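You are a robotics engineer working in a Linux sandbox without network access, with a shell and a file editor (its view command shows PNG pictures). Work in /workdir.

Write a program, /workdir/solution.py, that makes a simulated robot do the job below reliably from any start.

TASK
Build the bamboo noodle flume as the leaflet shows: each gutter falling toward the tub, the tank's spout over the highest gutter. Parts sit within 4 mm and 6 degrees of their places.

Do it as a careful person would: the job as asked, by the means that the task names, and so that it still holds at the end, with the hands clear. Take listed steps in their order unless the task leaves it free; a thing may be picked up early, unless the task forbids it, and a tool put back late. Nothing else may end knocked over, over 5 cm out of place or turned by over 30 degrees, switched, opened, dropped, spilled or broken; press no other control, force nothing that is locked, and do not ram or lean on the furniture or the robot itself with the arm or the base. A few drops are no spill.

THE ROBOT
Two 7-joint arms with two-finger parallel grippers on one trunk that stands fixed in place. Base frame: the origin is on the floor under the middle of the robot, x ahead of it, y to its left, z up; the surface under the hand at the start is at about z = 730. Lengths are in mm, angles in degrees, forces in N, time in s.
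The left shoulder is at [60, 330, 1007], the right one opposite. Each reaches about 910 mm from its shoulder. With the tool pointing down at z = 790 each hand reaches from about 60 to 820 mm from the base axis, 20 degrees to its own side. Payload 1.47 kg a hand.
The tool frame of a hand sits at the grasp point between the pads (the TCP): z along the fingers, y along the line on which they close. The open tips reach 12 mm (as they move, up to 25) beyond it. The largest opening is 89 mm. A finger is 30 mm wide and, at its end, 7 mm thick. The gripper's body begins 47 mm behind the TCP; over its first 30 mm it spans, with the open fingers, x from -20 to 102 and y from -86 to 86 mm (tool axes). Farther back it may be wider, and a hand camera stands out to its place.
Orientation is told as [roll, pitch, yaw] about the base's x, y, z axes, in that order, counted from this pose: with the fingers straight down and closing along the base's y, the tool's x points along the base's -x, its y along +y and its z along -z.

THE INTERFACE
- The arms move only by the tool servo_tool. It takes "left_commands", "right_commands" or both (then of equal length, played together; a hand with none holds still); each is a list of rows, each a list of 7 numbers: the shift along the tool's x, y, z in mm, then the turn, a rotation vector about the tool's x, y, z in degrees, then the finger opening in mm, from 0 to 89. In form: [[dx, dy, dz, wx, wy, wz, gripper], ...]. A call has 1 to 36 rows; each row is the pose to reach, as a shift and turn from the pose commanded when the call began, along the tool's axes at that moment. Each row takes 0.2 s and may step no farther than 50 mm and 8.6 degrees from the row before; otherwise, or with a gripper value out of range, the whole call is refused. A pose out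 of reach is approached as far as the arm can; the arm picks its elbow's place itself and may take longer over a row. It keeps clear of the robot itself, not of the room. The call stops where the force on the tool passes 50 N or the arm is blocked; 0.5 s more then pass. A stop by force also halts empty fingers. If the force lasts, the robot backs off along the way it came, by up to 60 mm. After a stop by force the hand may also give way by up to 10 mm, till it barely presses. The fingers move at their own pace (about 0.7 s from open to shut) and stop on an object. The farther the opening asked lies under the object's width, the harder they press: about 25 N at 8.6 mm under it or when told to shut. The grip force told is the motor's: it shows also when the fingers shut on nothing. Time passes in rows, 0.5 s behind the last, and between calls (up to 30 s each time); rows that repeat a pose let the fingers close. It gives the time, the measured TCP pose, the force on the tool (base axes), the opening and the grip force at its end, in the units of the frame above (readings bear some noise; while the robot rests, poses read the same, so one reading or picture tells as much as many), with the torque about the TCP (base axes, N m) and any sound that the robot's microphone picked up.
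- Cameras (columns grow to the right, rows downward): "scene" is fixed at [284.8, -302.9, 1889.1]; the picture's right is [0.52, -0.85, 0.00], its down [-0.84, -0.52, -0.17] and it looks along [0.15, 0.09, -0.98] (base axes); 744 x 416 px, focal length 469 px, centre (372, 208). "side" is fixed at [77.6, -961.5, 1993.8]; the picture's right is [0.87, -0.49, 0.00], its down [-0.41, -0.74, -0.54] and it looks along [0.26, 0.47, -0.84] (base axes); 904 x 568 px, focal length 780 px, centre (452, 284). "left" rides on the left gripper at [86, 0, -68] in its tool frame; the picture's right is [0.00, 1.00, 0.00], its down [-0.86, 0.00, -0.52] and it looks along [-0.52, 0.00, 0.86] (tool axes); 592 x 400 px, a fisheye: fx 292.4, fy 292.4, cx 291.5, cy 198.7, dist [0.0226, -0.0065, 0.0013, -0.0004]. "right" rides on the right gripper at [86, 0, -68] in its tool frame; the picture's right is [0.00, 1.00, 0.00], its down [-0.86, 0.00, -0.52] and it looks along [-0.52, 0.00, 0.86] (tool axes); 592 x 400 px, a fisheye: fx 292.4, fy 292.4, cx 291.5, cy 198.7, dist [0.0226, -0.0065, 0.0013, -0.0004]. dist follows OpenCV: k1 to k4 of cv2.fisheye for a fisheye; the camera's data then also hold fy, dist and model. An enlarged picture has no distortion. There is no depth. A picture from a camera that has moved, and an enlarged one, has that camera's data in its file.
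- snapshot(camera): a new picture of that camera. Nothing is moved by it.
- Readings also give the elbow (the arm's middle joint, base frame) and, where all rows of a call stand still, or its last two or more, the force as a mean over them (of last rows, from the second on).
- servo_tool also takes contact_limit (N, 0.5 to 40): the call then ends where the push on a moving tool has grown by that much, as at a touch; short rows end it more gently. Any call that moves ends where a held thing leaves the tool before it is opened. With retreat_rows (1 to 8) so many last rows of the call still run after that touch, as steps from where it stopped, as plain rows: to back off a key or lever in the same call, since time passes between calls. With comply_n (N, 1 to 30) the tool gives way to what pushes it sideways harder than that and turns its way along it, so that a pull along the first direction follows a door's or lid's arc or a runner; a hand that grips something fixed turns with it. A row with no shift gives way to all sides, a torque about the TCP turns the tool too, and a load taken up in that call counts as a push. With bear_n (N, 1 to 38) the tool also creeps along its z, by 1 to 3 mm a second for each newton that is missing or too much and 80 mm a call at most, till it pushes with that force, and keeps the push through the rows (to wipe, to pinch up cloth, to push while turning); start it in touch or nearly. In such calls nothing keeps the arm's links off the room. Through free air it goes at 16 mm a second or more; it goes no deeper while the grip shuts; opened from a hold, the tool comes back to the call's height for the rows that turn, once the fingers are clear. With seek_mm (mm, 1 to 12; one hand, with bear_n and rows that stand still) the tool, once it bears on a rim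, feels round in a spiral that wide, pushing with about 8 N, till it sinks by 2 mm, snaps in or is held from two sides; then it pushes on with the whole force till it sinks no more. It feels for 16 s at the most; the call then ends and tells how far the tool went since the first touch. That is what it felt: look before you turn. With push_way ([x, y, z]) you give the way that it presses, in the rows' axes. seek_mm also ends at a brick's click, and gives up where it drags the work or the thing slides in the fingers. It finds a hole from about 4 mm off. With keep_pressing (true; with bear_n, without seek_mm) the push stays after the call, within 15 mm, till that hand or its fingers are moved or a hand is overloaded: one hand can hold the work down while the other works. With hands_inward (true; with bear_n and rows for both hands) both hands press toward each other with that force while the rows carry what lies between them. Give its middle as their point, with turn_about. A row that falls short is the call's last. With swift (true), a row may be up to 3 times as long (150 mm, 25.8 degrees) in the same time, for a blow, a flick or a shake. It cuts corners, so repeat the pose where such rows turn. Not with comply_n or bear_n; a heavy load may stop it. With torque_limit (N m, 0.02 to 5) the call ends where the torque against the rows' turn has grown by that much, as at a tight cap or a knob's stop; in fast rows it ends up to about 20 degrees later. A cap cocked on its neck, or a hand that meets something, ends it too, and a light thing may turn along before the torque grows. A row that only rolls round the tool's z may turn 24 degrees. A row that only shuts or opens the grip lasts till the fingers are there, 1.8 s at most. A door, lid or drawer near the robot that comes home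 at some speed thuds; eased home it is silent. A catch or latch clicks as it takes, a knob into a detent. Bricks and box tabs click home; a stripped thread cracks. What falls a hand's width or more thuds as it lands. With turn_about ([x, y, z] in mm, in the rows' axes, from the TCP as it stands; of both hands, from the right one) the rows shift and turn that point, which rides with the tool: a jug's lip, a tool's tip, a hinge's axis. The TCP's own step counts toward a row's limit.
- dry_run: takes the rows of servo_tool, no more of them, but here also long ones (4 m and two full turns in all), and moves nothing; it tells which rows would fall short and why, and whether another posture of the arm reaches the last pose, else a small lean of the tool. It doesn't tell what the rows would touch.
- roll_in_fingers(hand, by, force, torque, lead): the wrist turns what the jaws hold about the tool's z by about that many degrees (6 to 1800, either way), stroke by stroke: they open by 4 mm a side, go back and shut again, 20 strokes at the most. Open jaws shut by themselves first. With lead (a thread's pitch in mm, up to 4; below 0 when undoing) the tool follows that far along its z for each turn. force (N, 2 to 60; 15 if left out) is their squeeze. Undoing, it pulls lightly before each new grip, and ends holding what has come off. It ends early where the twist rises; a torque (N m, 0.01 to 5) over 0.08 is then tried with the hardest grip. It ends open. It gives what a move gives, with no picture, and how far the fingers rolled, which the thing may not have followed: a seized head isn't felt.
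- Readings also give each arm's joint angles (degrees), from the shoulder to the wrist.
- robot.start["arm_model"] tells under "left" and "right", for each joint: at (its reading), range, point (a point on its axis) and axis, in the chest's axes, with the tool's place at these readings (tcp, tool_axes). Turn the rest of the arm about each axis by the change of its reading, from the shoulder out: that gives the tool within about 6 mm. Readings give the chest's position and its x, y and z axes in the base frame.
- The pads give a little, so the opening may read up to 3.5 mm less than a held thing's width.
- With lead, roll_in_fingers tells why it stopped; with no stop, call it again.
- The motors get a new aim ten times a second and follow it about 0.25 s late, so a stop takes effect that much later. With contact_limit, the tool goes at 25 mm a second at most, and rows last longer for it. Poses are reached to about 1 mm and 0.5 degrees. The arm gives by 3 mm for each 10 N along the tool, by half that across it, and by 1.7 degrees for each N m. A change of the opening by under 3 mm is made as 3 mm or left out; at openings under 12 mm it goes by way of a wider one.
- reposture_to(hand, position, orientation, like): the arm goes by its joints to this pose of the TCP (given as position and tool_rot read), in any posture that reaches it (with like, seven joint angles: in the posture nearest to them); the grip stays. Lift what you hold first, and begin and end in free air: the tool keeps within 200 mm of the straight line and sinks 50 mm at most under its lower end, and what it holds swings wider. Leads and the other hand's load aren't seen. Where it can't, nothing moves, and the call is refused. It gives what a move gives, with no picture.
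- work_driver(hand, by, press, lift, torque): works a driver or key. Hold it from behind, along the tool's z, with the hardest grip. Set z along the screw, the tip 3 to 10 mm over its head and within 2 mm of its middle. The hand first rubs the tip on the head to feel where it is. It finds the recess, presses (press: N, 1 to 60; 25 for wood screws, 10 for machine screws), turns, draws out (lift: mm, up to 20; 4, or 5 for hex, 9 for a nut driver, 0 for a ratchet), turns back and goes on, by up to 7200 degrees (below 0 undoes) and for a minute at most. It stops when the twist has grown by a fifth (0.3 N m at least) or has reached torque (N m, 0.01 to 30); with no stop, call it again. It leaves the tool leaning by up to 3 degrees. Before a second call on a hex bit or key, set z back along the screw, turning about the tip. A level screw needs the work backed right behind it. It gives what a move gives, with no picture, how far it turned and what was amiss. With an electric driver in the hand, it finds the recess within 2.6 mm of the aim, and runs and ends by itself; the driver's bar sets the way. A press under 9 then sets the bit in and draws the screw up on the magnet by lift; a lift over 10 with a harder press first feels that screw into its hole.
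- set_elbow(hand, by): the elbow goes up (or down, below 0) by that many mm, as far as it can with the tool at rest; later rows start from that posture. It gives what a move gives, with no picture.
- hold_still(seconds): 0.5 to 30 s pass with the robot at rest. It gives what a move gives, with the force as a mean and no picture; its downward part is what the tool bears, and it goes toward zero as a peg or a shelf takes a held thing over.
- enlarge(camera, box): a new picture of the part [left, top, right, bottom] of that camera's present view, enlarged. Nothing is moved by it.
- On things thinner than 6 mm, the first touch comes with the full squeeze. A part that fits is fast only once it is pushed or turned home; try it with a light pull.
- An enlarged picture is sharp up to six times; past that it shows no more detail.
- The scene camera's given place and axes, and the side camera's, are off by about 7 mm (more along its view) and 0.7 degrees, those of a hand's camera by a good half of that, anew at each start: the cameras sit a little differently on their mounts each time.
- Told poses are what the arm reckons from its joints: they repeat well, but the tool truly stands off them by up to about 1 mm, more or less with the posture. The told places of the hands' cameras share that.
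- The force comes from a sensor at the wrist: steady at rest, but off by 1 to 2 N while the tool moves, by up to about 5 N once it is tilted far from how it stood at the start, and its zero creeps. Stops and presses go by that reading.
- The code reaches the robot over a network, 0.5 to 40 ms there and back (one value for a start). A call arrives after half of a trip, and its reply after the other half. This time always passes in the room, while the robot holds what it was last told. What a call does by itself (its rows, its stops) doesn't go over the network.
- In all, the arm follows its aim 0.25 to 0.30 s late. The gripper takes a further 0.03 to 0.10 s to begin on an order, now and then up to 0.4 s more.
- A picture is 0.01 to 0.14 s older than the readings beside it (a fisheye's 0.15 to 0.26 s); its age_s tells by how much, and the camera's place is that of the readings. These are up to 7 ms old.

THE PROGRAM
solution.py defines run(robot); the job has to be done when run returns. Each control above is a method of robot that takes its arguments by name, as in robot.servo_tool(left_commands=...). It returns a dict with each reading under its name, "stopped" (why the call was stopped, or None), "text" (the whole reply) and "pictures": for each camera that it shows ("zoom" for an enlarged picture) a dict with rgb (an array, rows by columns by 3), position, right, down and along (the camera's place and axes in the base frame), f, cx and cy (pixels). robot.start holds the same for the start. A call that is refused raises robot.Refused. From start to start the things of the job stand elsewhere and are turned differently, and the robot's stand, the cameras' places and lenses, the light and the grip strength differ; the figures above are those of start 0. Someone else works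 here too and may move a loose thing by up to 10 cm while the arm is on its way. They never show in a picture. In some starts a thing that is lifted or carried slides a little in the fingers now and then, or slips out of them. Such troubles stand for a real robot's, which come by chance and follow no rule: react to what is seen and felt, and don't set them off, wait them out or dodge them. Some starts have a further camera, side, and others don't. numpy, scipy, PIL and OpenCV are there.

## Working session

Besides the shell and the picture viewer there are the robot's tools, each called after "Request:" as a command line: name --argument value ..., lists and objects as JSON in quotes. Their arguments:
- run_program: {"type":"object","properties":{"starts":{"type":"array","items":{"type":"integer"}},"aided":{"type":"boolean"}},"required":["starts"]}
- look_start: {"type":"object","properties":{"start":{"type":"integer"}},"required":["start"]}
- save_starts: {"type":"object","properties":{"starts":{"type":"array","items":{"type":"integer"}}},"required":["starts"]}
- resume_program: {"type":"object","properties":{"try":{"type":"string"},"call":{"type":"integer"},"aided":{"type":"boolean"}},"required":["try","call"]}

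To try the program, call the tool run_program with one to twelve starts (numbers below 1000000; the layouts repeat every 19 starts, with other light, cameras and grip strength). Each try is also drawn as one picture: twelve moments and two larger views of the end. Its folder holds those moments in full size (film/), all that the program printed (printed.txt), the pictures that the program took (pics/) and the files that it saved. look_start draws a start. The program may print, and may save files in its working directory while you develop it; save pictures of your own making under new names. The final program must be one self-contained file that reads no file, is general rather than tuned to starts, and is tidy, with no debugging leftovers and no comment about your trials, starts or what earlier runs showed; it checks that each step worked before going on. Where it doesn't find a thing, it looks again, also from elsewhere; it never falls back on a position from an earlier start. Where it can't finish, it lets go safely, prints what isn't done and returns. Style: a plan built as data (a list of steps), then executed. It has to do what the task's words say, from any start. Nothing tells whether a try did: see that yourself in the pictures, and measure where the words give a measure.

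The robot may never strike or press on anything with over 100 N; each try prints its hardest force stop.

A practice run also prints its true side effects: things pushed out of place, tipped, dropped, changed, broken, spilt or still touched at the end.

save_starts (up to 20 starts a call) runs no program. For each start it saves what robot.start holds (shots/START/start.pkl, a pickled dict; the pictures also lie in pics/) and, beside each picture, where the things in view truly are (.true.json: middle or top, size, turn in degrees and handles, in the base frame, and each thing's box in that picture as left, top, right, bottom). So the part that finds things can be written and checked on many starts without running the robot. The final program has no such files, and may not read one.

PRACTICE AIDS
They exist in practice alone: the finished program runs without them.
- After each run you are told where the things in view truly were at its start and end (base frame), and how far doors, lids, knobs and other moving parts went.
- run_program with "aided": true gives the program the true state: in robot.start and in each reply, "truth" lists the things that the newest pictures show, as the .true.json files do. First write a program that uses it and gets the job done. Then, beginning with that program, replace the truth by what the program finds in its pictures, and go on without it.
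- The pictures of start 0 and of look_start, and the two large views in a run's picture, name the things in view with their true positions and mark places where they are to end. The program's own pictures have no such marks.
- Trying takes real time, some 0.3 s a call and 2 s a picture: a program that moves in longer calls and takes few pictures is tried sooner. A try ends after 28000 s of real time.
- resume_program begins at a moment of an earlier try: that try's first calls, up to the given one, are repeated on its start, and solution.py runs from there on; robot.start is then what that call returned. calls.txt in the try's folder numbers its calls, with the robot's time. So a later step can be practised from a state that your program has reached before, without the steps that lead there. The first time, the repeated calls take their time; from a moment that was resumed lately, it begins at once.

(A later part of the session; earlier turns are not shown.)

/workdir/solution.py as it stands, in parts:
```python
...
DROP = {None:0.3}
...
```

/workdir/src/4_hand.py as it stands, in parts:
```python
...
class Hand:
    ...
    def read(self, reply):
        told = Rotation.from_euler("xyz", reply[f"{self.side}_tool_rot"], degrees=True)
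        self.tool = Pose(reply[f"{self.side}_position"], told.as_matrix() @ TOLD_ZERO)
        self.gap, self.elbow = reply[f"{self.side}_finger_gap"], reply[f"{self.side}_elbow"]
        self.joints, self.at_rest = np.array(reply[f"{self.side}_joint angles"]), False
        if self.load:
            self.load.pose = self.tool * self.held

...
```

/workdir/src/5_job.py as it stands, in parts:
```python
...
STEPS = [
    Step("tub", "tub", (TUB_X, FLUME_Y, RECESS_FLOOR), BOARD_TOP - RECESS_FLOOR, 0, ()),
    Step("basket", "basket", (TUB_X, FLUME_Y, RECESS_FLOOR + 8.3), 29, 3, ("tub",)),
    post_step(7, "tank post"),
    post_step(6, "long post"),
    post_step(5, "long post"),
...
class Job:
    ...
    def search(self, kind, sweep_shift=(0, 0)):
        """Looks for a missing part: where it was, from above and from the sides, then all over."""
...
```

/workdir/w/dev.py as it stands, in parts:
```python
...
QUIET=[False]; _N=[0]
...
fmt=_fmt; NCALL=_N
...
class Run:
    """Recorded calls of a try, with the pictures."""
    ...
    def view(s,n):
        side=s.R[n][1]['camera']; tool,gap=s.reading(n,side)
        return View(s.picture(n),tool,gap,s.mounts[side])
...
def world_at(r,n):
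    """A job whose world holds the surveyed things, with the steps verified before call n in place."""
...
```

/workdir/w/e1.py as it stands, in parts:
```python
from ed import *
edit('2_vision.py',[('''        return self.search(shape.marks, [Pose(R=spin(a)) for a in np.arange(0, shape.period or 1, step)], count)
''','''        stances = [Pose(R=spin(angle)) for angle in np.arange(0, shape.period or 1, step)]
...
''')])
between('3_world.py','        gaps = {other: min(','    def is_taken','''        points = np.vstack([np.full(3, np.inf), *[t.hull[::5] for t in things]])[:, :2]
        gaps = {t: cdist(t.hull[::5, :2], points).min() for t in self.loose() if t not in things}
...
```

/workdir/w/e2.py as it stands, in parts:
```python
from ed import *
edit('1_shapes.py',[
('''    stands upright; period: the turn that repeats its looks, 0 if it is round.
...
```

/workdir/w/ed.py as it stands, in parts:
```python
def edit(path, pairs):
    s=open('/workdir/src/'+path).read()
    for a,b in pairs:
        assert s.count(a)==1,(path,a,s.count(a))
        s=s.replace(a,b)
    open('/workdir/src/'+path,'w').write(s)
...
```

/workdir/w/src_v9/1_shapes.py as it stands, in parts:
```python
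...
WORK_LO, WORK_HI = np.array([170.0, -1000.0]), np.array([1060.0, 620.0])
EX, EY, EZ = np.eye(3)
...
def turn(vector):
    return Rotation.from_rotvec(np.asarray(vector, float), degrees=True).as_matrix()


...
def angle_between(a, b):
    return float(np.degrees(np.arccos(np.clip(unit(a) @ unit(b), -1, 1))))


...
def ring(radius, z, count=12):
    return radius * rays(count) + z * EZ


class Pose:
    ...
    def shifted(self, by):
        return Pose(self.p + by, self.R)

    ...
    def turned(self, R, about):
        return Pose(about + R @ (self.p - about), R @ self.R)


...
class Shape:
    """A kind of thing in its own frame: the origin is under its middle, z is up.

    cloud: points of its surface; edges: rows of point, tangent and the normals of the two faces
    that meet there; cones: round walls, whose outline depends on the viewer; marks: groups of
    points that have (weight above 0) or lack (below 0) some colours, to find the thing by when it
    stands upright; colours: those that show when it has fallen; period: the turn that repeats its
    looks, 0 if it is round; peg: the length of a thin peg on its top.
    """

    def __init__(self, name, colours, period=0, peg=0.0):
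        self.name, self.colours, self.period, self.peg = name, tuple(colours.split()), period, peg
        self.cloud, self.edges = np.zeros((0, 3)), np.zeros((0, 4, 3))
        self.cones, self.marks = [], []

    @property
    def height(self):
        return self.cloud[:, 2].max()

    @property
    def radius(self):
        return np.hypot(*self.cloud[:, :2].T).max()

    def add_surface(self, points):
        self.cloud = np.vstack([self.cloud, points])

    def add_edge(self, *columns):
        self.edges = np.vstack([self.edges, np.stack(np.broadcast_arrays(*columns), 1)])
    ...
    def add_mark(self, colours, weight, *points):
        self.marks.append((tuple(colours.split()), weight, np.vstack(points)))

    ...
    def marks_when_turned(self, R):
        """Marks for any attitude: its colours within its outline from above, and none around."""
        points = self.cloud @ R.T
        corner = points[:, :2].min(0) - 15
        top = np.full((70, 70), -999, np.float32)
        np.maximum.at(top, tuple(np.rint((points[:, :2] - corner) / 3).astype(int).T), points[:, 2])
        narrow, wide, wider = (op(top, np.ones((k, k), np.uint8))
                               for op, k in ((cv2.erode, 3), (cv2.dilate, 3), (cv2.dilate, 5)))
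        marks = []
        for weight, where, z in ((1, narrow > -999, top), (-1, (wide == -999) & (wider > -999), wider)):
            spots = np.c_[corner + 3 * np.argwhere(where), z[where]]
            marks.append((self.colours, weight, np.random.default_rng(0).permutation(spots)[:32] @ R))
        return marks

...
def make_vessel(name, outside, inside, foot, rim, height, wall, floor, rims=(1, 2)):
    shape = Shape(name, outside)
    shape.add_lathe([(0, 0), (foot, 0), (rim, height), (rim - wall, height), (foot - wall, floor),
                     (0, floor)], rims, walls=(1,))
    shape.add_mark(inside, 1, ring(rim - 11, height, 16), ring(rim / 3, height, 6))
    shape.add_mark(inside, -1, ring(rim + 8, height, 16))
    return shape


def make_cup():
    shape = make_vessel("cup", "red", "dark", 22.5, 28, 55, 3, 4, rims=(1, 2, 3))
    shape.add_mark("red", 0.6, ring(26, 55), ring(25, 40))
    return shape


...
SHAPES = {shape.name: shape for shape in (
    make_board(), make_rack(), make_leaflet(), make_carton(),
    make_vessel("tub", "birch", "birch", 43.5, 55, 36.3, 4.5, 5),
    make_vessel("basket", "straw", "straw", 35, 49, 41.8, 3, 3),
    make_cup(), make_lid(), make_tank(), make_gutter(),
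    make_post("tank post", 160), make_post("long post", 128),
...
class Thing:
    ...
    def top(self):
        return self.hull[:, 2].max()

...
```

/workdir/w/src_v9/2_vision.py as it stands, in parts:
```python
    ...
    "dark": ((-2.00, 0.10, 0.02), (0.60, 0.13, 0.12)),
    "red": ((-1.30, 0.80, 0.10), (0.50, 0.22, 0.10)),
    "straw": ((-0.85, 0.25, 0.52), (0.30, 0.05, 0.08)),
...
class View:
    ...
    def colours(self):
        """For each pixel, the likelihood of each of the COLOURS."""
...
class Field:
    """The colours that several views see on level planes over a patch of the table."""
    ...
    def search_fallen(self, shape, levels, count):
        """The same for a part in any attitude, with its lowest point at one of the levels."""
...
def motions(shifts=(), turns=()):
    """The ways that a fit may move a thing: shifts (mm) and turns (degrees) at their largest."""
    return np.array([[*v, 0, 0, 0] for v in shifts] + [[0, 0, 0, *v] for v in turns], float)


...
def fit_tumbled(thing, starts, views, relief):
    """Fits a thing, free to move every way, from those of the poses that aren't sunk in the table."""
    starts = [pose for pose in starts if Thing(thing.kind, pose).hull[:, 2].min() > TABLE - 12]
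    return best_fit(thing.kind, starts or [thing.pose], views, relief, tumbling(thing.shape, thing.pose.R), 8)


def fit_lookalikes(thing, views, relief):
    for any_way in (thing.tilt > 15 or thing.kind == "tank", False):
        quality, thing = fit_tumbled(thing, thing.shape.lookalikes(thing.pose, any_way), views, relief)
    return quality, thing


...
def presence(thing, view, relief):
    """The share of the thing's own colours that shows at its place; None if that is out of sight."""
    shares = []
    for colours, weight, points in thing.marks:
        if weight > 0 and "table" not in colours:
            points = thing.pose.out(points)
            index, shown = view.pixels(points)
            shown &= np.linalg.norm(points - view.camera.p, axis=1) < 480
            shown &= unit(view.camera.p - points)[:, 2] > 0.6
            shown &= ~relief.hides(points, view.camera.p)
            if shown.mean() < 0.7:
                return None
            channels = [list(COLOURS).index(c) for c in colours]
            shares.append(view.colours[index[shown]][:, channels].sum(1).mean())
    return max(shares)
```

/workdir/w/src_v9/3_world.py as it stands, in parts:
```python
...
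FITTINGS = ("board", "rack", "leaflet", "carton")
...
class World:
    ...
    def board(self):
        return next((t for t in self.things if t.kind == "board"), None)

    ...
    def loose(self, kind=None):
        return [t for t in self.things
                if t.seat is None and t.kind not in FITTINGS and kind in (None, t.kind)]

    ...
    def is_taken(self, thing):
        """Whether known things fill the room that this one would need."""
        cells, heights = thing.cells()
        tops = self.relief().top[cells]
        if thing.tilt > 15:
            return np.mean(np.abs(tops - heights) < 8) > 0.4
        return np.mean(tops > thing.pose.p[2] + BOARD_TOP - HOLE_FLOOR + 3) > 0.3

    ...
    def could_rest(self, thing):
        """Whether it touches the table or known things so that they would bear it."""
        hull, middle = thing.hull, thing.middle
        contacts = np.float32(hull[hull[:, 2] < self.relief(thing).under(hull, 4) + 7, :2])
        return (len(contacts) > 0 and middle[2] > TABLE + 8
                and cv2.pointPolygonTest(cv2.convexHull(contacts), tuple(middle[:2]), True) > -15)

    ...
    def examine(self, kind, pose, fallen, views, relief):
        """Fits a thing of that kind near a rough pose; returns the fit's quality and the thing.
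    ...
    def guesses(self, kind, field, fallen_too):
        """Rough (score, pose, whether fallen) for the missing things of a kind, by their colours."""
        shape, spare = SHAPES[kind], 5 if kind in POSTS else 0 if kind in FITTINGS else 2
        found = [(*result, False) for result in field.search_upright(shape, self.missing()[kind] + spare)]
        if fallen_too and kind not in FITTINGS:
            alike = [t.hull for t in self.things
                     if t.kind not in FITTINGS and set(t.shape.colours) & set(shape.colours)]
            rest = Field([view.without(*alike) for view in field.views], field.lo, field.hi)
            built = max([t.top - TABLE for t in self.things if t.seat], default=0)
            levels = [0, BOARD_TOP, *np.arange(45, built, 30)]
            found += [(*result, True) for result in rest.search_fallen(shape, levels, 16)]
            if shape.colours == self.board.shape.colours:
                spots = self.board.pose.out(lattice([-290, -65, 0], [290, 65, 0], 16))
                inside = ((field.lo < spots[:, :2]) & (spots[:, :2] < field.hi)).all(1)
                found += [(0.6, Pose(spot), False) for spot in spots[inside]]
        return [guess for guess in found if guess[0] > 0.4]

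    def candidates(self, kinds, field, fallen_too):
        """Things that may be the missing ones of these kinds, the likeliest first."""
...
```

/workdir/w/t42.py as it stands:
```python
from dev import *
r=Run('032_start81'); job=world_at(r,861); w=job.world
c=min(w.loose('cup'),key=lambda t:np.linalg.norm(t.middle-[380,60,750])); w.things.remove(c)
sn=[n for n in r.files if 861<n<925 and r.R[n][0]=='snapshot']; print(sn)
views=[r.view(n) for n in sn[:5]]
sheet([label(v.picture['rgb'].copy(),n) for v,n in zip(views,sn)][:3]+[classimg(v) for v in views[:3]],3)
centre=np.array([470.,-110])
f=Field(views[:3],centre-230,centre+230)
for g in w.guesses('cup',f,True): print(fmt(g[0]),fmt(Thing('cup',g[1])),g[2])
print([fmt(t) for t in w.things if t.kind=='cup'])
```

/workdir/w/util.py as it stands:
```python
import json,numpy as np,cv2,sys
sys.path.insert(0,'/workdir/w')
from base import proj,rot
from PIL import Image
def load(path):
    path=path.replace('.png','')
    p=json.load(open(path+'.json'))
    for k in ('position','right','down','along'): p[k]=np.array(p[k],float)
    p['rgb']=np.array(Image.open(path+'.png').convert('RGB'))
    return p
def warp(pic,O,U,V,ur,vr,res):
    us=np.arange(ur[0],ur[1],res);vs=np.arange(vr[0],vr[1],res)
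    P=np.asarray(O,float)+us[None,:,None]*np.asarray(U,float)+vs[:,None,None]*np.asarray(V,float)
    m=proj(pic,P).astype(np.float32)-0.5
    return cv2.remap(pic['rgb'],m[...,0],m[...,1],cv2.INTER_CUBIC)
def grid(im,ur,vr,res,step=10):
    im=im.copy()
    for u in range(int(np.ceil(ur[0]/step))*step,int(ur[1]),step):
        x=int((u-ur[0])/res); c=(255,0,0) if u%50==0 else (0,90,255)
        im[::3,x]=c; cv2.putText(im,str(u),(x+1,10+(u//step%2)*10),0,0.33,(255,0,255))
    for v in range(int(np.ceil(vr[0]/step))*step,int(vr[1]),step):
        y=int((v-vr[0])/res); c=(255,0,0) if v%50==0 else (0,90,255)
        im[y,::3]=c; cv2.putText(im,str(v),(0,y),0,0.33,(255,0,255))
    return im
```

View /workdir/w/m1.png

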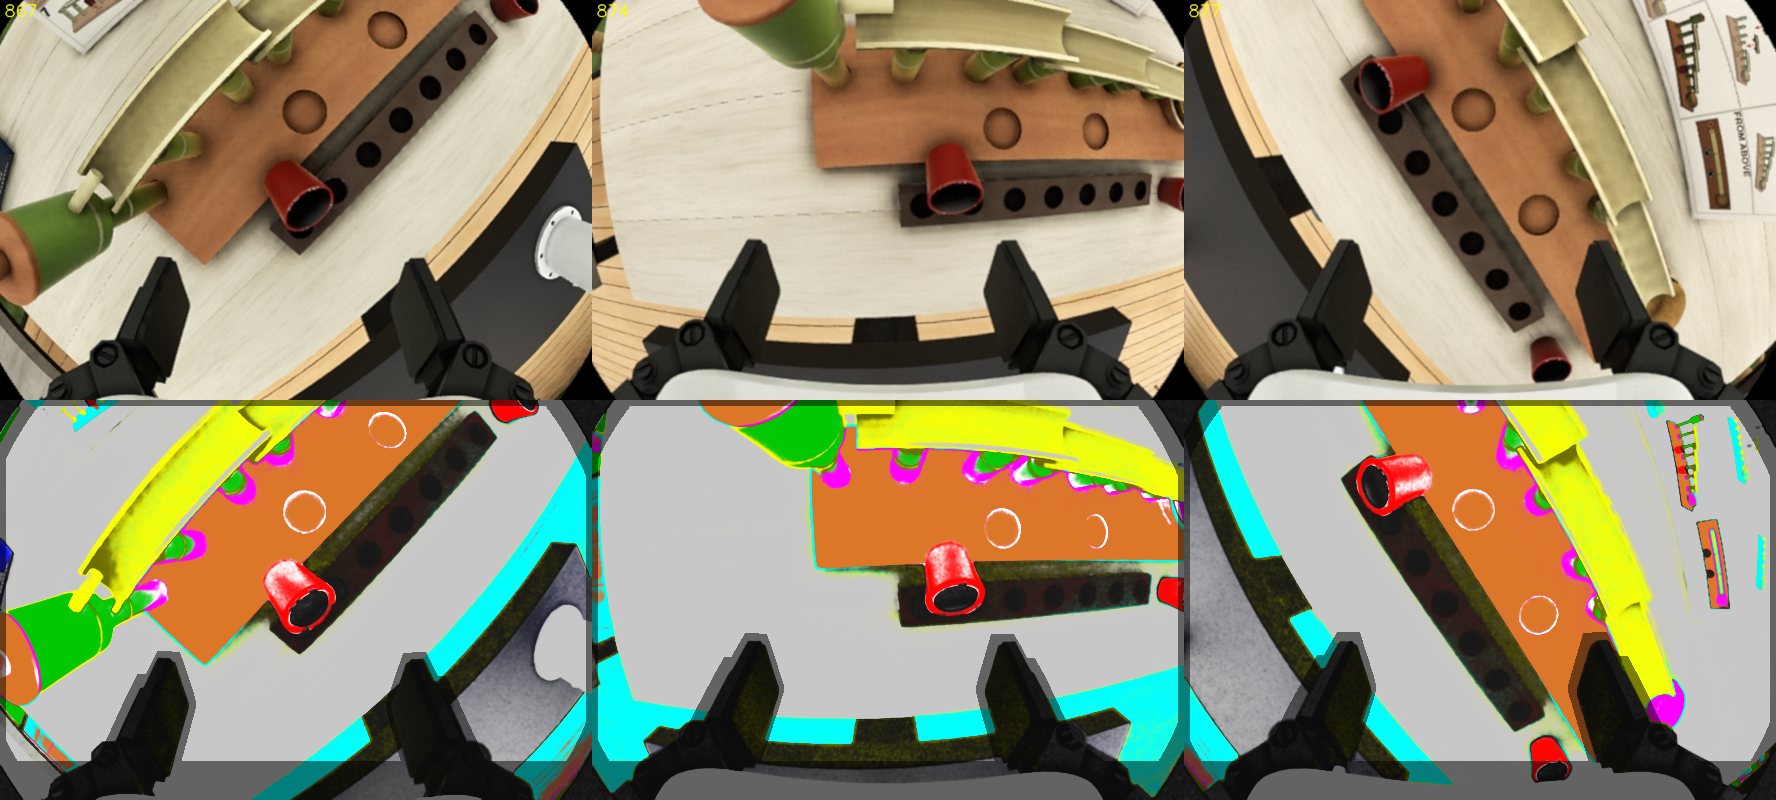

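```bash
cd /workdir/w; cat >> t42.py <<'E'
relief=w.relief()
for sc,pose,fallen in w.guesses('cup',f,True):
    q,t=w.examine('cup',pose,fallen,f.views,relief); print(fmt(sc),fmt(q),fmt(t),fmt(t.middle),w.could_rest(t))
v=views[1]; logs=np.log(v.rgb+10); T=logs@np.array([[1/3,1,0],[1/3,-1,1],[1/3,0,-1]])
wh=np.median(T[200:230,60:200].reshape(-1,3),0)
for y in range(148,186,6): print([tuple((T[y,x]-wh).round(2).tolist()) for x in (345,355,365,375)])
E
python3 t42.py | tail -27
```

```text
['<cup [405.8 -490.8 730.0] y0.0 t0>']
0.75 0.31 <cup [411.0 -90.0 730.0] y0.0 t0> [411.0 -90.0 757.5] True
0.65 0.24 <cup [433.5 -329.6 750.0] y0.0 t0> [433.5 -329.6 777.5] True
0.60 0.27 <cup [411.6 -72.8 730.0] y0.0 t0> [411.6 -72.8 757.5] True
0.52 0.39 <cup [423.7 -84.6 733.0] y-23.0 t13> [429.1 -87.5 759.8] True
0.51 0.38 <cup [426.5 -72.7 745.2] y-38.6 t25> [431.9 -83.0 770.1] True
0.50 0.41 <cup [455.9 -87.3 773.2] y84.9 t173> [453.4 -89.6 745.9] True
0.50 0.42 <cup [455.8 -55.6 761.0] y28.9 t109> [456.8 -81.6 751.9] True
0.50 0.36 <cup [460.9 -92.0 707.3] y174.0 t10> [456.4 -90.6 734.4] False
0.50 0.36 <cup [437.6 -54.5 782.6] y61.7 t125> [444.2 -76.1 766.9] True
0.49 0.36 <cup [417.4 -94.0 749.8] y62.3 t49> [437.8 -90.3 767.8] True
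0.48 0.51 <cup [415.4 -93.1 793.7] y143.9 t114> [440.3 -89.8 782.7] True
0.48 0.56 <cup [455.3 -91.0 763.7] y-93.1 t171> [451.6 -88.8 736.5] False
0.48 0.52 <cup [415.1 -90.0 793.0] y127.1 t114> [440.2 -89.3 781.8] True
0.48 0.56 <cup [423.4 -90.9 798.0] y-180.0 t145> [439.0 -88.8 775.5] True
0.46 0.42 <cup [488.7 -90.8 763.5] y-106.5 t81> [461.5 -90.5 767.7] True
0.46 0.38 <cup [479.0 -88.8 716.7] y-138.0 t28> [466.3 -89.7 741.0] True
0.45 0.26 <cup [456.4 -94.4 778.2] y-76.7 t168> [454.4 -88.9 751.3] True
0.45 0.39 <cup [422.8 -91.8 734.9] y39.7 t13> [429.1 -90.7 761.6] True
0.44 0.34 <cup [453.1 -64.5 722.9] y-38.3 t34> [456.7 -79.4 745.8] True
[(-1.64, 1.29, 0.35), (-1.53, 1.32, 0.3), (-1.5, 1.26, 0.32), (-1.1, 0.44, 0.37)]
[(-1.63, 1.36, 0.31), (-1.48, 1.26, 0.28), (-1.5, 1.27, 0.3), (-1.05, 0.61, 0.36)]
[(-1.61, 1.35, 0.29), (-1.49, 1.28, 0.29), (-1.51, 1.29, 0.29), (-1.31, 0.98, 0.42)]
[(-1.61, 1.36, 0.3), (-1.49, 1.27, 0.28), (-1.48, 1.26, 0.28), (-1.46, 1.17, 0.4)]
[(-1.6, 1.33, 0.31), (-1.49, 1.26, 0.3), (-1.46, 1.24, 0.26), (-1.58, 1.3, 0.37)]
[(-1.57, 1.31, 0.31), (-1.47, 1.24, 0.29), (-1.37, 1.17, 0.21), (-1.44, 1.22, 0.21)]
[(-1.54, 1.26, 0.28), (-1.0, 0.65, -0.01), (-2.1, 0.58, -0.05), (-2.22, 0.7, -0.04)]
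```

```bash
cd /workdir/w; python3 - <<'E'
from ed import *
edit('2_vision.py',[('"red": ((-1.30, 0.80, 0.10), (0.50, 0.22, 0.10)),','"red": ((-1.30, 0.97, 0.17), (0.50, 0.27, 0.13)),')])
E
python3 t42.py | tail -27 | head -20; head -30 b_rest.py; ls ../shots | wc -l
```

```text
['<cup [405.8 -490.8 730.0] y0.0 t0>']
0.76 0.31 <cup [411.0 -90.0 730.0] y0.0 t0> [411.0 -90.0 757.5] True
0.65 0.24 <cup [433.5 -329.6 750.0] y0.0 t0> [433.5 -329.6 777.5] True
0.59 0.27 <cup [411.6 -72.8 730.0] y0.0 t0> [411.6 -72.8 757.5] True
0.81 0.38 <cup [460.2 -93.2 707.8] y173.9 t10> [456.0 -91.0 734.9] False
0.75 0.50 <cup [469.8 -89.2 768.7] y-114.1 t75> [443.3 -89.5 776.0] True
0.74 0.45 <cup [455.2 -92.9 768.4] y-128.7 t171> [452.0 -90.1 741.3] True
0.74 0.55 <cup [455.3 -91.0 764.1] y-83.9 t171> [451.5 -88.7 737.0] False
0.73 0.34 <cup [444.1 -85.2 704.9] y73.7 t15> [450.9 -86.9 731.5] False
0.69 0.34 <cup [442.6 -102.2 716.8] y110.1 t16> [446.5 -95.8 743.3] True
0.69 0.36 <cup [462.8 -70.2 756.0] y-21.5 t97> [448.0 -93.1 752.7] True
0.67 0.56 <cup [423.4 -90.9 798.0] y-180.0 t145> [439.0 -88.8 775.5] True
0.65 0.39 <cup [434.7 -122.1 776.3] y126.4 t70> [446.3 -99.0 785.6] False
0.65 0.35 <cup [455.3 -68.2 743.1] y-28.3 t78> [452.0 -95.0 748.7] True
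0.64 0.26 <cup [456.4 -94.4 778.2] y-76.7 t168> [454.4 -88.9 751.3] True
0.63 0.36 <cup [446.8 -125.9 766.9] y-163.2 t109> [454.0 -101.0 757.8] True
0.63 0.69 <cup [460.4 -90.0 752.9] y-141.6 t43> [441.6 -90.1 773.0] True
0.63 0.38 <cup [436.9 -53.9 776.3] y64.0 t119> [444.1 -76.9 763.1] True
0.58 0.30 <cup [437.3 -125.0 780.5] y-166.9 t119> [442.9 -101.6 767.0] True
0.55 0.22 <cup [478.7 -61.5 772.4] y12.7 t132> [465.7 -77.3 754.0] True
exec(open('/workdir/w/bundle.py').read())
a=Run('011_start0'); b=Run('011_start2')
def onT(r,n,kind):
    l=[l for l in r.log if f' confirm <{kind} [' in l and int(l.split()[0])<=n][-1]; m=re.search(r'\[([^\]]*)\] y([-\d.]+)',l)
    return [r.view(n),Pose(np.array(m[1].split(),float),spin(float(m[2]))),'table']
rng=np.random.default_rng(0)
def pre(mk,th,obs):
  for o in obs:
    best=(0,None)
    for k in range(25):
        s=mk(th,o[2]); t=T_(s,o[1].shifted(rng.normal(0,2.5,3)*(k>0))); q=fit(t,[o[0]],Relief([]),motions(3*np.eye(3),4*np.eye(3) if s.period else 4*o[1].R.T[:2]),5)
        if q>best[0]: best=(q,t.pose)
    o[1]=best[1]
def tank(t,key):
    s=Shape('t',360)
    s.add_lathe([(0,0),(27,0),(27,t['n1']),(27,t['n2']),(27,t['H']),(t['ri'],t['H']),(t['ri'],20),(0,20)],rims=(1,2,3,4,5),walls=(1,3))
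    s.add_lathe([(0,0),(t['rs'],0),(t['rs'],t['L']),(0,t['L'])],rims=(2,),walls=(1,),frame=Pose([27,0,t['zs']],turn((90+t['dip'])*EY))); return s
th=dict(H=80,ri=22.1,n1=12,n2=15,rs=5,L=31,zs=30,dip=18)
o1=[inhand(a,343,'h',slide=17),inhand(a,372,'h',slide=17),inhand(b,575,'h'),inhand(a,351,'s','left',17),inhand(a,357,'s','left',17),inhand(a,363,'s','left',17),onT(a,329,'tank'),onT(b,561,'tank')]
pre(tank,th,o1); th=bundle(tank,th,list(th),o1,reach0=0); I=[draw(v,[T_(tank(th,k),p)]) for v,p,k in o1[:6:1]]
for o in o1[-2:]: print(o[1].p,Rotation.from_matrix(o[1].R).as_euler('ZYX',degrees=True))
def lid(t,key):
    s=Shape('l'); s.add_lathe([(0,0),(t['rp0'],0),(t['rp'],t['hp']),(28,t['hp']),(28,t['h1']),(t['r2'],t['h2']),(t['rk'],t['h2']),(t['rk'],t['hk']),(t['rk2'],t['H']),(0,t['H'])],rims=(1,3,4,7),walls=(6,)); return s
th=dict(rp0=19.5,rp=21,hp=6,h1=11,r2=26,h2=13,rk=8.3,hk=25,rk2=6.5,H=27)
o2=[inhand(a,489,'h'),inhand(a,520,'h'),inhand(b,688,'h'),inhand(a,499,'s','right'),inhand(a,505,'s','right'),inhand(a,511,'s','right'),onT(a,475,'lid'),onT(b,678,'lid')]
pre(lid,th,o2); th=bundle(lid,th,['rp0','hp','h1','rk','hk'],o2,reach0=0); I+=[draw(v,[T_(lid(th,k),p)]) for v,p,k in [o2[i] for i in (0,3,4,6)]]
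def cup(t,key):
    s=Shape('c'); s.add_lathe([(0,0),(t['rf'],0),(t['R'],55),(t['ri'],55),(19,4),(0,4)],rims=(1,2,3),walls=(1,)); return s
th=dict(rf=22,R=27.7,ri=25)
o3=[inhand(a,551,'h'),inhand(b,808,'h'),inhand(a,561,'s','right'),inhand(a,573,'s','right'),onT(a,540,'cup'),onT(b,798,'cup')]
19
```

```bash
cd /workdir/w; cat > t43.py <<'E'
import glob,re,numpy as np,collections
rows=[]
for d in sorted(glob.glob('/workdir/runs/0*/log.txt')):
    L=open(d).read().split('\n'); plan=None
    for i,l in enumerate(L):
        if ' plan ' in l: plan=l
        m=re.search(r'^ *(\d+) SLIP <([a-z ]+) \[([^\]]*)\] y\S+ t(\d+)',l)
        if m:
            drop=any(' DROP ' in x for x in L[i-2:i]); p=np.array(m[3].split(),float)
            q=np.array(re.search(r'\(([-\d,]+) ',plan)[1].split(','),float) if plan else p
            res=None
            for x in L[i+1:]:
                if 'TROUBLE' in x: break
                k=re.search(r'(scrutiny|afar|found) <([a-z ]+) \[([^\]]*)\] y\S+ t(\d+)',x)
                if k and k[2]==m[2]: res=(int(k[4]),int(np.linalg.norm(np.array(k[3].split(),float)[:2]-p[:2])))
            rows.append((m[2],drop,d.split('/')[3],int(np.linalg.norm(p[:2]-q[:2])),int(p[2]-730),res))
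for r in sorted(rows):
    if 'post' not in r[0] and not (r[0]=='gutter' and r[1]): print(r)
print(collections.Counter((r[0],r[1]) for r in rows))
print(sorted(r[5][0] for r in rows if r[0]=='gutter' and r[5]))
E
python3 t43.py
```

```text
('basket', False, '015_start32', 49, 69, (0, 58))
('basket', True, '014_start10', 251, 82, (36, 27))
('basket', True, '014_start14', 261, 81, (42, 30))
('basket', True, '014_start16', 95, 75, (0, 57))
('basket', True, '014_start17', 14, 75, (0, 13))
('basket', True, '017_start60', 21, 71, (0, 36))
('cup', False, '012_start0', 386, 56, None)
('cup', False, '013_start1', 25, 71, (0, 48))
('cup', False, '026_start96', 105, 70, (0, 17))
('cup', False, '028_start102', 22, 97, (84, 29))
('cup', False, '028_start102', 108, 94, (0, 31))
('cup', True, '014_start10', 83, 70, (84, 95))
('cup', True, '014_start10', 275, 183, None)
('cup', True, '014_start13', 96, 69, (85, 410))
('cup', True, '014_start13', 407, 51, (0, 1))
('cup', True, '014_start16', 1, 131, (84, 42))
('cup', True, '017_start58', 243, 155, (0, 12))
('cup', True, '032_start81', 175, 110, None)
('cup', True, '032_start86', 218, 52, (135, 34))
('cup', True, '032_start89', 76, 70, None)
('cup', True, '032_start89', 362, 158, (53, 49))
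('gutter', False, '015_start35', 109, 165, (16, 27))
('gutter', False, '028_start99', 25, 81, (8, 41))
('lid', False, '026_start93', 1, 174, (2, 36))
('lid', False, '032_start93', 0, 143, (0, 32))
('lid', True, '014_start10', 172, 262, (0, 48))
('lid', True, '014_start11', 50, 139, (0, 21))
('lid', True, '014_start13', 168, 267, (0, 25))
('lid', True, '014_start16', 206, 267, (21, 12))
('lid', True, '017_start52', 262, 268, (0, 0))
('tank', False, '013_start7', 48, 70, (89, 126))
('tank', False, '014_start10', 178, 87, (0, 8))
('tank', False, '016_start49', 2, 26, (0, 0))
('tank', False, '016_start56', 25, 70, (90, 51))
('tank', False, '026_start93', 117, 149, (90, 30))
('tank', False, '028_start102', 3, 70, (90, 51))
('tank', True, '014_start10', 95, 193, (90, 181))
('tank', True, '014_start13', 116, 70, (0, 46))
('tank', True, '014_start16', 83, 192, (0, 16))
('tank', True, '017_start57', 148, 198, (90, 310))
('tank', True, '032_start81', 103, 191, (0, 18))
('tank', True, '032_start84', 12, 69, (0, 13))
('tub', False, '016_start52', 67, 72, (1, 59))
('tub', True, '014_start10', 172, 71, (0, 87))
('tub', True, '014_start11', 122, 71, (0, 78))
('tub', True, '014_start13', 210, 53, (5, 11))
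('tub', True, '014_start14', 185, 70, (0, 84))
('tub', True, '014_start16', 41, 72, (0, 31))
('tub', True, '017_start52', 227, 71, (18, 78))
('tub', True, '017_start59', 190, 52, (7, 12))
('tub', True, '032_start81', 189, 52, (6, 11))
('tub', True, '032_start84', 190, 69, (21, 63))
Counter({('gutter', True): 28, ('medium post', True): 14, ('short post', True): 13, ('long post', True): 13, ('long post', False): 10, ('cup', True): 10, ('tank post', True): 10, ('tub', True): 9, ('medium post', False): 8, ('tank', False): 6, ('tank', True): 6, ('cup', False): 5, ('basket', True): 5, ('lid', True): 5, ('short post', False): 4, ('tank post', False): 2, ('gutter', False): 2, ('lid', False): 2, ('basket', False): 1, ('tub', False): 1})
[0, 0, 0, 0, 1, 1, 1, 2, 3, 3, 3, 5, 6, 8, 8, 16, 25, 26, 46, 47, 48, 73, 74, 75, 76, 76, 77, 79, 150]
```

```bash
cd /workdir/w; python3 - <<'E'
from ed import *
edit('1_shapes.py',[
('''    stands upright; colours: those that show when it has fallen; period: the turn that repeats its
    looks, 0 if it is round; peg: the length of a thin peg on its top.
    """

    def __init__(self, name, colours, period=0, peg=0.0):
        self.name, self.colours, self.period, self.peg = name, tuple(colours.split()), period, peg
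''','''    stands upright; colours: those that show when it has fallen; period: the turn that repeats its
    looks, 0 if it is round; peg: the length of a thin peg on its top; upright_to: the tilt up to
    which its marks for standing upright serve best.
    """

    def __init__(self, name, colours, period=0, peg=0.0):
        self.name, self.colours, self.period, self.peg = name, tuple(colours.split()), period, peg
        self.upright_to = 14.0
'''),
('''        points = self.cloud @ R.T
        corner =''','''        if angle_between(R[:, 2], EZ) < self.upright_to:
            return self.marks
        points = self.cloud @ R.T
        corner ='''),
('''    shape.add_mark("red", 0.6, ring(26, 55), ring(25, 40))
''','''    shape.add_mark("red", 0.6, ring(26, 55), ring(25, 40))
    shape.upright_to = 55.0
'''),
('''    @property
    def marks(self):
        return self.shape.marks if self.tilt < 15 else self.shape.marks_when_turned(self.pose.R)

''','')])
edit('2_vision.py',[("in thing.marks:","in thing.shape.marks_when_turned(thing.pose.R):")])
E
grep -n "marks" ../src/*.py
```

```text
../src/1_shapes.py:112:    that meet there; cones: round walls, whose outline depends on the viewer; marks: groups of
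../src/1_shapes.py:116:    which its marks for standing upright serve best.
../src/1_shapes.py:123:        self.cones, self.marks = [], []
../src/1_shapes.py:169:        self.marks.append((tuple(colours.split()), weight, np.vstack(points)))
../src/1_shapes.py:175:    def marks_when_turned(self, R):
../src/1_shapes.py:178:            return self.marks
../src/1_shapes.py:185:        marks = []
../src/1_shapes.py:188:            marks.append((self.colours, weight, np.random.default_rng(0).permutation(spots)[:32] @ R))
../src/1_shapes.py:189:        return marks
../src/2_vision.py:127:    def score(self, marks, stance):
../src/2_vision.py:128:        """For each spot, how well a thing's marks match if it is there in that stance."""
../src/2_vision.py:131:        for colours, weight, points in marks:
../src/2_vision.py:137:    def search(self, marks, stances, count):
../src/2_vision.py:138:        """The best few poses for a thing with these marks, as (score, pose), the best first."""
../src/2_vision.py:142:            score = self.score(marks, stance)
../src/2_vision.py:155:        return self.search(shape.marks, stances, count)
../src/2_vision.py:169:            found += self.search(shape.marks_when_turned(R), stances, 2)
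../src/2_vision.py:362:    for colours, weight, points in thing.shape.marks_when_turned(thing.pose.R):
```

```bash
cd /workdir/w; cp src_v9/1_shapes.py ../src/1_shapes.py; python3 - <<'E'
from ed import *
edit('1_shapes.py',[
('''    looks, 0 if it is round; peg: the length of a thin peg on its top.
    """

    def __init__(self, name, colours, period=0, peg=0.0):
        self.name, self.colours, self.period, self.peg = name, tuple(colours.split()), period, peg
''','''    looks, 0 if it is round; peg: the length of a thin peg on its top; lined: whether its inside
    has another colour.
    """

    def __init__(self, name, colours, period=0, peg=0.0, lined=False):
        self.name, self.colours, self.period = name, tuple(colours.split()), period
        self.peg, self.lined = peg, lined
'''),
('''        points = self.cloud @ R.T
        corner =''','''        if self.lined and R[2, 2] > 0.6:
            return self.marks
        points = self.cloud @ R.T
        corner ='''),
('''    shape = Shape(name, outside)
''','''    shape = Shape(name, outside, lined=inside != outside)
''')])
edit('2_vision.py',[("in thing.shape.marks_when_turned(thing.pose.R):","in thing.marks:")])
edit('3_world.py',[("search_fallen(shape, levels, 16)","search_fallen(shape, levels, 26)")])
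E
diff src_v9/2_vision.py ../src/2_vision.py; python3 t42.py | tail -37 | head -30
```

```text
16c16
<     "red": ((-1.30, 0.80, 0.10), (0.50, 0.22, 0.10)),
---
>     "red": ((-1.30, 0.97, 0.17), (0.50, 0.27, 0.13)),
0.49 <cup [487.3 -66.0 749.5] y-94.9 t60> True
0.45 <cup [437.2 -74.2 790.4] y167.1 t165> True
['<cup [405.8 -490.8 730.0] y0.0 t0>']
0.76 0.31 <cup [411.0 -90.0 730.0] y0.0 t0> [411.0 -90.0 757.5] True
0.65 0.24 <cup [433.5 -329.6 750.0] y0.0 t0> [433.5 -329.6 777.5] True
0.59 0.27 <cup [411.6 -72.8 730.0] y0.0 t0> [411.6 -72.8 757.5] True
0.93 0.33 <cup [406.2 -69.5 746.2] y-55.1 t23> [411.0 -79.3 771.4] True
0.90 0.32 <cup [405.8 -55.0 743.7] y-71.9 t35> [409.3 -70.3 766.2] True
0.86 0.34 <cup [407.5 -108.1 735.1] y129.0 t19> [409.5 -99.4 761.1] True
0.86 0.34 <cup [403.6 -85.4 745.7] y73.8 t13> [409.8 -87.2 772.5] True
0.85 0.35 <cup [406.9 -109.9 740.7] y95.5 t23> [410.9 -99.9 766.0] True
0.84 0.33 <cup [395.5 -87.1 755.5] y92.4 t24> [406.3 -88.8 780.7] True
0.75 0.50 <cup [469.8 -89.2 768.7] y-114.1 t75> [443.3 -89.5 776.0] True
0.74 0.45 <cup [455.2 -92.9 768.4] y-128.7 t171> [452.0 -90.1 741.3] True
0.74 0.55 <cup [455.3 -91.0 764.1] y-83.9 t171> [451.5 -88.7 737.0] False
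0.72 0.22 <cup [259.9 106.9 777.3] y2.8 t12> [259.8 101.1 804.2] False
0.72 0.19 <cup [258.8 87.3 776.0] y110.8 t2> [259.3 86.7 803.5] False
0.69 0.36 <cup [462.8 -70.2 756.0] y-21.5 t97> [448.0 -93.1 752.7] True
0.67 0.56 <cup [423.4 -90.9 798.0] y-180.0 t145> [439.0 -88.8 775.5] True
0.65 0.39 <cup [434.7 -122.1 776.3] y126.4 t70> [446.3 -99.0 785.6] False
0.65 0.35 <cup [455.3 -68.2 743.1] y-28.3 t78> [452.0 -95.0 748.7] True
0.64 0.26 <cup [456.4 -94.4 778.2] y-76.7 t168> [454.4 -88.9 751.3] True
0.63 0.36 <cup [446.8 -125.9 766.9] y-163.2 t109> [454.0 -101.0 757.8] True
0.63 0.38 <cup [436.9 -53.9 776.3] y64.0 t119> [444.1 -76.9 763.1] True
0.58 0.30 <cup [437.3 -125.0 780.5] y-166.9 t119> [442.9 -101.6 767.0] True
0.55 0.22 <cup [478.7 -61.5 772.4] y12.7 t132> [465.7 -77.3 754.0] True
0.52 0.31 <cup [438.6 -53.1 767.2] y59.4 t114> [448.0 -76.5 756.1] True
0.50 0.32 <cup [428.6 -102.0 757.8] y105.0 t107> [454.3 -107.6 749.6] True
0.49 0.33 <cup [478.6 -69.4 719.8] y-109.2 t34> [466.3 -78.5 742.6] True
0.45 0.36 <cup [433.5 -93.4 801.7] y167.8 t166> [438.8 -89.5 775.0] True
```

```bash
cd /workdir/w; cp src_v9/1_shapes.py ../src/1_shapes.py; cat > t44.py <<'E'
from dev import *
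r=Run('032_start81'); job=world_at(r,861); w=job.world
c=min(w.loose('cup'),key=lambda t:np.linalg.norm(t.middle-[380,60,750])); w.things.remove(c)
views=[r.view(n) for n in (867,874,877)]
centre=np.array([470.,-110]); f=Field(views,centre-230,centre+230); relief=w.relief()
def afar(thing, views, relief, rounds=8, n=80):
    rng = np.random.default_rng(0); shape=thing.shape
    arms = shape.cloud - shape.height / 2 * EZ
    for _ in range(rounds):
        turns=[thing.pose.R[:, k] * min(70,5e4/np.square(np.delete(arms, k, 1)).sum(1).max()) for k in range(3)]
        scatter = motions(14 * np.eye(3), turns)
        starts = [thing.pose.turned(turn(x[3:]), thing.middle).shifted(x[:3])
                  for x in rng.uniform(-1, 1, (n, len(scatter))) @ scatter]
        q, thing = fit_tumbled(thing, [thing.pose, *starts], views, relief)
        print('   ',fmt(q),fmt(thing),fmt(thing.middle))
    return fit_lookalikes(thing, views, relief)
for k,s in SHAPES.items():
    if k not in FITTINGS:
        arms = s.cloud - s.height / 2 * EZ; print(k,[round(min(70,5e4/np.square(np.delete(arms, j, 1)).sum(1).max())) for j in range(3)])
G=[g for g in w.guesses('cup',f,True) if g[2]]
for sc,pose,fallen in G[:7]:
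    q,t=w.examine('cup',pose,fallen,f.views,relief); print(fmt(sc),fmt(q),fmt(t),fmt(t.middle),w.could_rest(t))
    t0=time.time(); q,t=afar(t,views,relief,3); print('  ->',fmt(q),fmt(t),fmt(t.middle),time.time()-t0)
E
python3 t44.py
```

```text
tub [15, 15, 17]
basket [18, 18, 21]
cup [32, 32, 64]
lid [61, 61, 64]
tank [21, 15, 15]
gutter [53, 7, 7]
tank post [8, 8, 70]
long post [12, 12, 70]
medium post [20, 20, 70]
short post [43, 43, 70]
0.81 0.38 <cup [460.2 -93.2 707.8] y173.9 t10> [456.0 -91.0 734.9] False
    0.37 <cup [468.2 -91.0 701.7] y174.4 t18> [460.1 -89.6 727.9]
    0.34 <cup [471.0 -83.6 709.5] y174.4 t20> [461.7 -85.9 735.3]
    0.39 <cup [478.4 -88.6 716.5] y173.5 t27> [465.9 -89.7 741.0]
  -> 0.38 <cup [478.3 -88.4 716.9] y173.5 t27> [465.9 -89.6 741.4] 0.1468057632446289
0.75 0.50 <cup [469.8 -89.2 768.7] y-114.1 t75> [443.3 -89.5 776.0] True
    0.63 <cup [464.0 -87.9 755.4] y-130.6 t47> [444.0 -89.1 774.2]
    0.70 <cup [460.3 -90.0 753.0] y-133.2 t43> [441.6 -90.1 773.0]
    0.69 <cup [460.4 -90.1 753.0] y-133.2 t43> [441.6 -90.1 773.0]
  -> 0.70 <cup [460.3 -90.0 752.9] y-133.2 t43> [441.6 -90.1 773.0] 7.277992248535156
0.74 0.45 <cup [455.2 -92.9 768.4] y-128.7 t171> [452.0 -90.1 741.3] True
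    0.51 <cup [456.7 -88.6 775.1] y-104.8 t164> [449.0 -88.8 748.7]
    0.54 <cup [455.3 -91.1 764.1] y-80.5 t172> [452.3 -88.8 736.8]
    0.57 <cup [455.3 -91.1 763.9] y-80.5 t171> [451.5 -88.9 736.8]
  -> 0.57 <cup [455.3 -91.1 764.1] y-80.6 t171> [451.8 -88.6 736.9] 0.7870726585388184
0.74 0.55 <cup [455.3 -91.0 764.1] y-83.9 t171> [451.5 -88.7 737.0] False
    0.56 <cup [455.3 -91.0 763.9] y-83.9 t171> [451.8 -88.7 736.7]
    0.55 <cup [455.3 -91.0 763.9] y-83.9 t171> [451.8 -88.7 736.7]
    0.55 <cup [455.3 -91.0 763.9] y-83.9 t171> [451.8 -88.7 736.7]
  -> 0.55 <cup [455.3 -91.0 763.9] y-83.9 t171> [451.8 -88.7 736.7] 0.10146951675415039
0.73 0.34 <cup [444.1 -85.2 704.9] y73.7 t15> [450.9 -86.9 731.5] False
    0.33 <cup [434.1 -88.9 704.4] y75.8 t23> [444.7 -88.3 729.7]
    0.31 <cup [436.6 -87.4 700.7] y74.8 t22> [446.7 -87.8 726.2]
    0.35 <cup [442.7 -90.6 703.0] y75.1 t16> [450.2 -89.8 729.4]
  -> 0.33 <cup [439.0 -89.9 702.1] y75.3 t20> [448.2 -89.5 728.0] 0.1342918872833252
0.69 0.34 <cup [442.6 -102.2 716.8] y110.1 t16> [446.5 -95.8 743.3] True
    0.38 <cup [433.7 -88.2 732.0] y80.9 t2> [433.4 -89.2 759.5]
    0.58 <cup [461.3 -89.0 751.8] y46.6 t45> [441.8 -90.3 771.2]
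    0.69 <cup [460.4 -90.0 752.9] y44.9 t43> [441.6 -90.1 773.0]
  -> 0.70 <cup [460.4 -89.9 753.1] y44.9 t43> [441.6 -90.1 773.2] 5.35711932182312
0.69 0.36 <cup [462.8 -70.2 756.0] y-21.5 t97> [448.0 -93.1 752.7] True
    0.42 <cup [434.0 -57.6 765.9] y150.3 t103> [430.5 -84.1 759.5]
    0.48 <cup [436.5 -55.0 774.3] y27.5 t105> [432.1 -81.1 767.0]
    0.43 <cup [409.8 -65.3 759.3] y-23.0 t86> [413.8 -92.5 761.3]
  -> 0.43 <cup [409.8 -63.0 759.1] y24.9 t92> [412.8 -90.3 758.0] 4.723031282424927
```

```bash
cd /workdir/w; cat > t45.py <<'E'
from dev import *
QUIET[0]=True
def case(name,n0,n1,centre,keep):
    r=Run(name); job=world_at(r,min(n0,keep)); w=job.world
    cups=w.loose('cup')
    pl=[l for l in r.log if ' plan ' in l and ' cup ' in l and int(l.split()[0])<=keep][-1]; p=np.array(re.search(r'\(([-\d,]+) ',pl)[1].split(','),float)
    w.things.remove(min(cups,key=lambda t:np.linalg.norm(t.middle-p)))
    if n0>keep+70:
        for t in w.loose('cup'): t.seat=Pose(STEPS[-2].seat); t.pose=w.board.pose*t.seat
    sn=[n for n in r.files if n0<n<n1 and r.R[n][0]=='snapshot']
    centre=np.array(centre,float)
    for k in (3,5,15):
        if len(sn)<k: break
        views=[r.view(n) for n in sn[:k]]; t0=time.time()
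        c=w.candidates(['cup'],Field(views,np.maximum(centre-230,WORK_LO),centre+230),True)
        c=[t for t in c if not w.is_taken(t)]
        print(name,n0,k,[fmt(t.middle)+f't{t.tilt:.0f}' for t in c[:3]],round(time.time()-t0),flush=True)
if sys.argv[1]=='0':
    for a,b in ((861,921),(975,1026),(1025,1077),(1076,1128),(1127,1181)): case('032_start81',a,b,(470,-110),861)
else:
    case('032_start86',877,890,(487,-360),877)
    case('032_start86',920,936,(453,-363),877)
    case('032_start89',856,868,(645,-141),856)
    case('028_start102',925,940,(729,126),925)
    case('028_start102',1008,1022,(566,132),1008)
E
python3 t45.py 0 > o1.txt 2>&1 & python3 t45.py 1 > o2.txt 2>&1; wait; cat o1.txt o2.txt
```

```text
032_start81 861 3 ['[441.6 -90.1 773.0]t43'] 7
032_start81 861 5 ['[441.9 -90.2 773.0]t45', '[441.9 -90.2 772.8]t45'] 8
032_start81 861 15 ['[441.9 -90.1 772.5]t44', '[441.9 -90.0 772.4]t44'] 13
032_start81 975 3 ['[441.6 -90.6 773.8]t43', '[438.3 -91.7 775.7]t143', '[438.4 -89.4 775.5]t146'] 4
032_start81 975 5 ['[441.8 -90.6 773.2]t45', '[441.8 -90.6 773.3]t45', '[438.4 -89.7 776.9]t146'] 5
032_start81 975 15 ['[441.6 -90.6 773.3]t45', '[441.6 -90.7 774.1]t44', '[438.4 -89.5 776.9]t146'] 8
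032_start81 1025 3 ['[441.9 -90.7 774.3]t43', '[452.3 -90.5 738.7]t173', '[452.6 -89.7 738.4]t173'] 4
032_start81 1025 5 ['[442.2 -90.6 773.4]t45', '[442.2 -90.6 773.8]t45', '[438.9 -89.5 777.6]t146'] 5
032_start81 1025 15 ['[442.1 -90.6 772.9]t46', '[442.1 -90.6 773.3]t45', '[438.9 -89.6 777.4]t146'] 7
032_start81 1076 3 ['[441.7 -90.7 774.1]t43', '[452.2 -89.7 738.1]t173', '[438.4 -90.0 775.2]t145'] 4
032_start81 1076 5 ['[442.1 -90.6 772.7]t46', '[441.9 -90.7 774.4]t44', '[453.0 -89.3 741.6]t174'] 5
032_start81 1076 15 ['[441.9 -90.7 773.0]t45', '[441.9 -90.7 772.7]t45'] 7
032_start81 1127 3 ['[441.7 -90.7 774.7]t43', '[452.2 -90.4 739.0]t174', '[452.1 -90.3 738.3]t173'] 4
032_start81 1127 5 ['[441.9 -90.7 774.2]t43', '[441.7 -90.7 775.1]t43', '[452.8 -89.1 740.8]t173'] 5
032_start81 1127 15 ['[441.6 -90.6 773.4]t45', '[441.6 -90.6 773.0]t45', '[438.6 -90.4 777.0]t150'] 7
032_start86 877 3 ['[433.5 -362.5 770.0]t134', '[433.5 -362.5 770.0]t134', '[433.5 -362.5 770.0]t134'] 7
032_start86 920 3 ['[433.4 -362.5 770.0]t135', '[433.4 -362.5 770.0]t134', '[433.4 -362.6 770.0]t134'] 6
032_start89 856 3 ['[593.4 -180.3 773.4]t57', '[593.4 -180.3 773.2]t57', '[593.4 -180.3 773.4]t57'] 7
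028_start102 925 3 ['[692.8 148.7 753.0]t85', '[692.8 148.7 753.0]t85', '[692.8 148.7 753.0]t85'] 7
028_start102 1008 3 ['[598.6 134.5 757.5]t0'] 3
```

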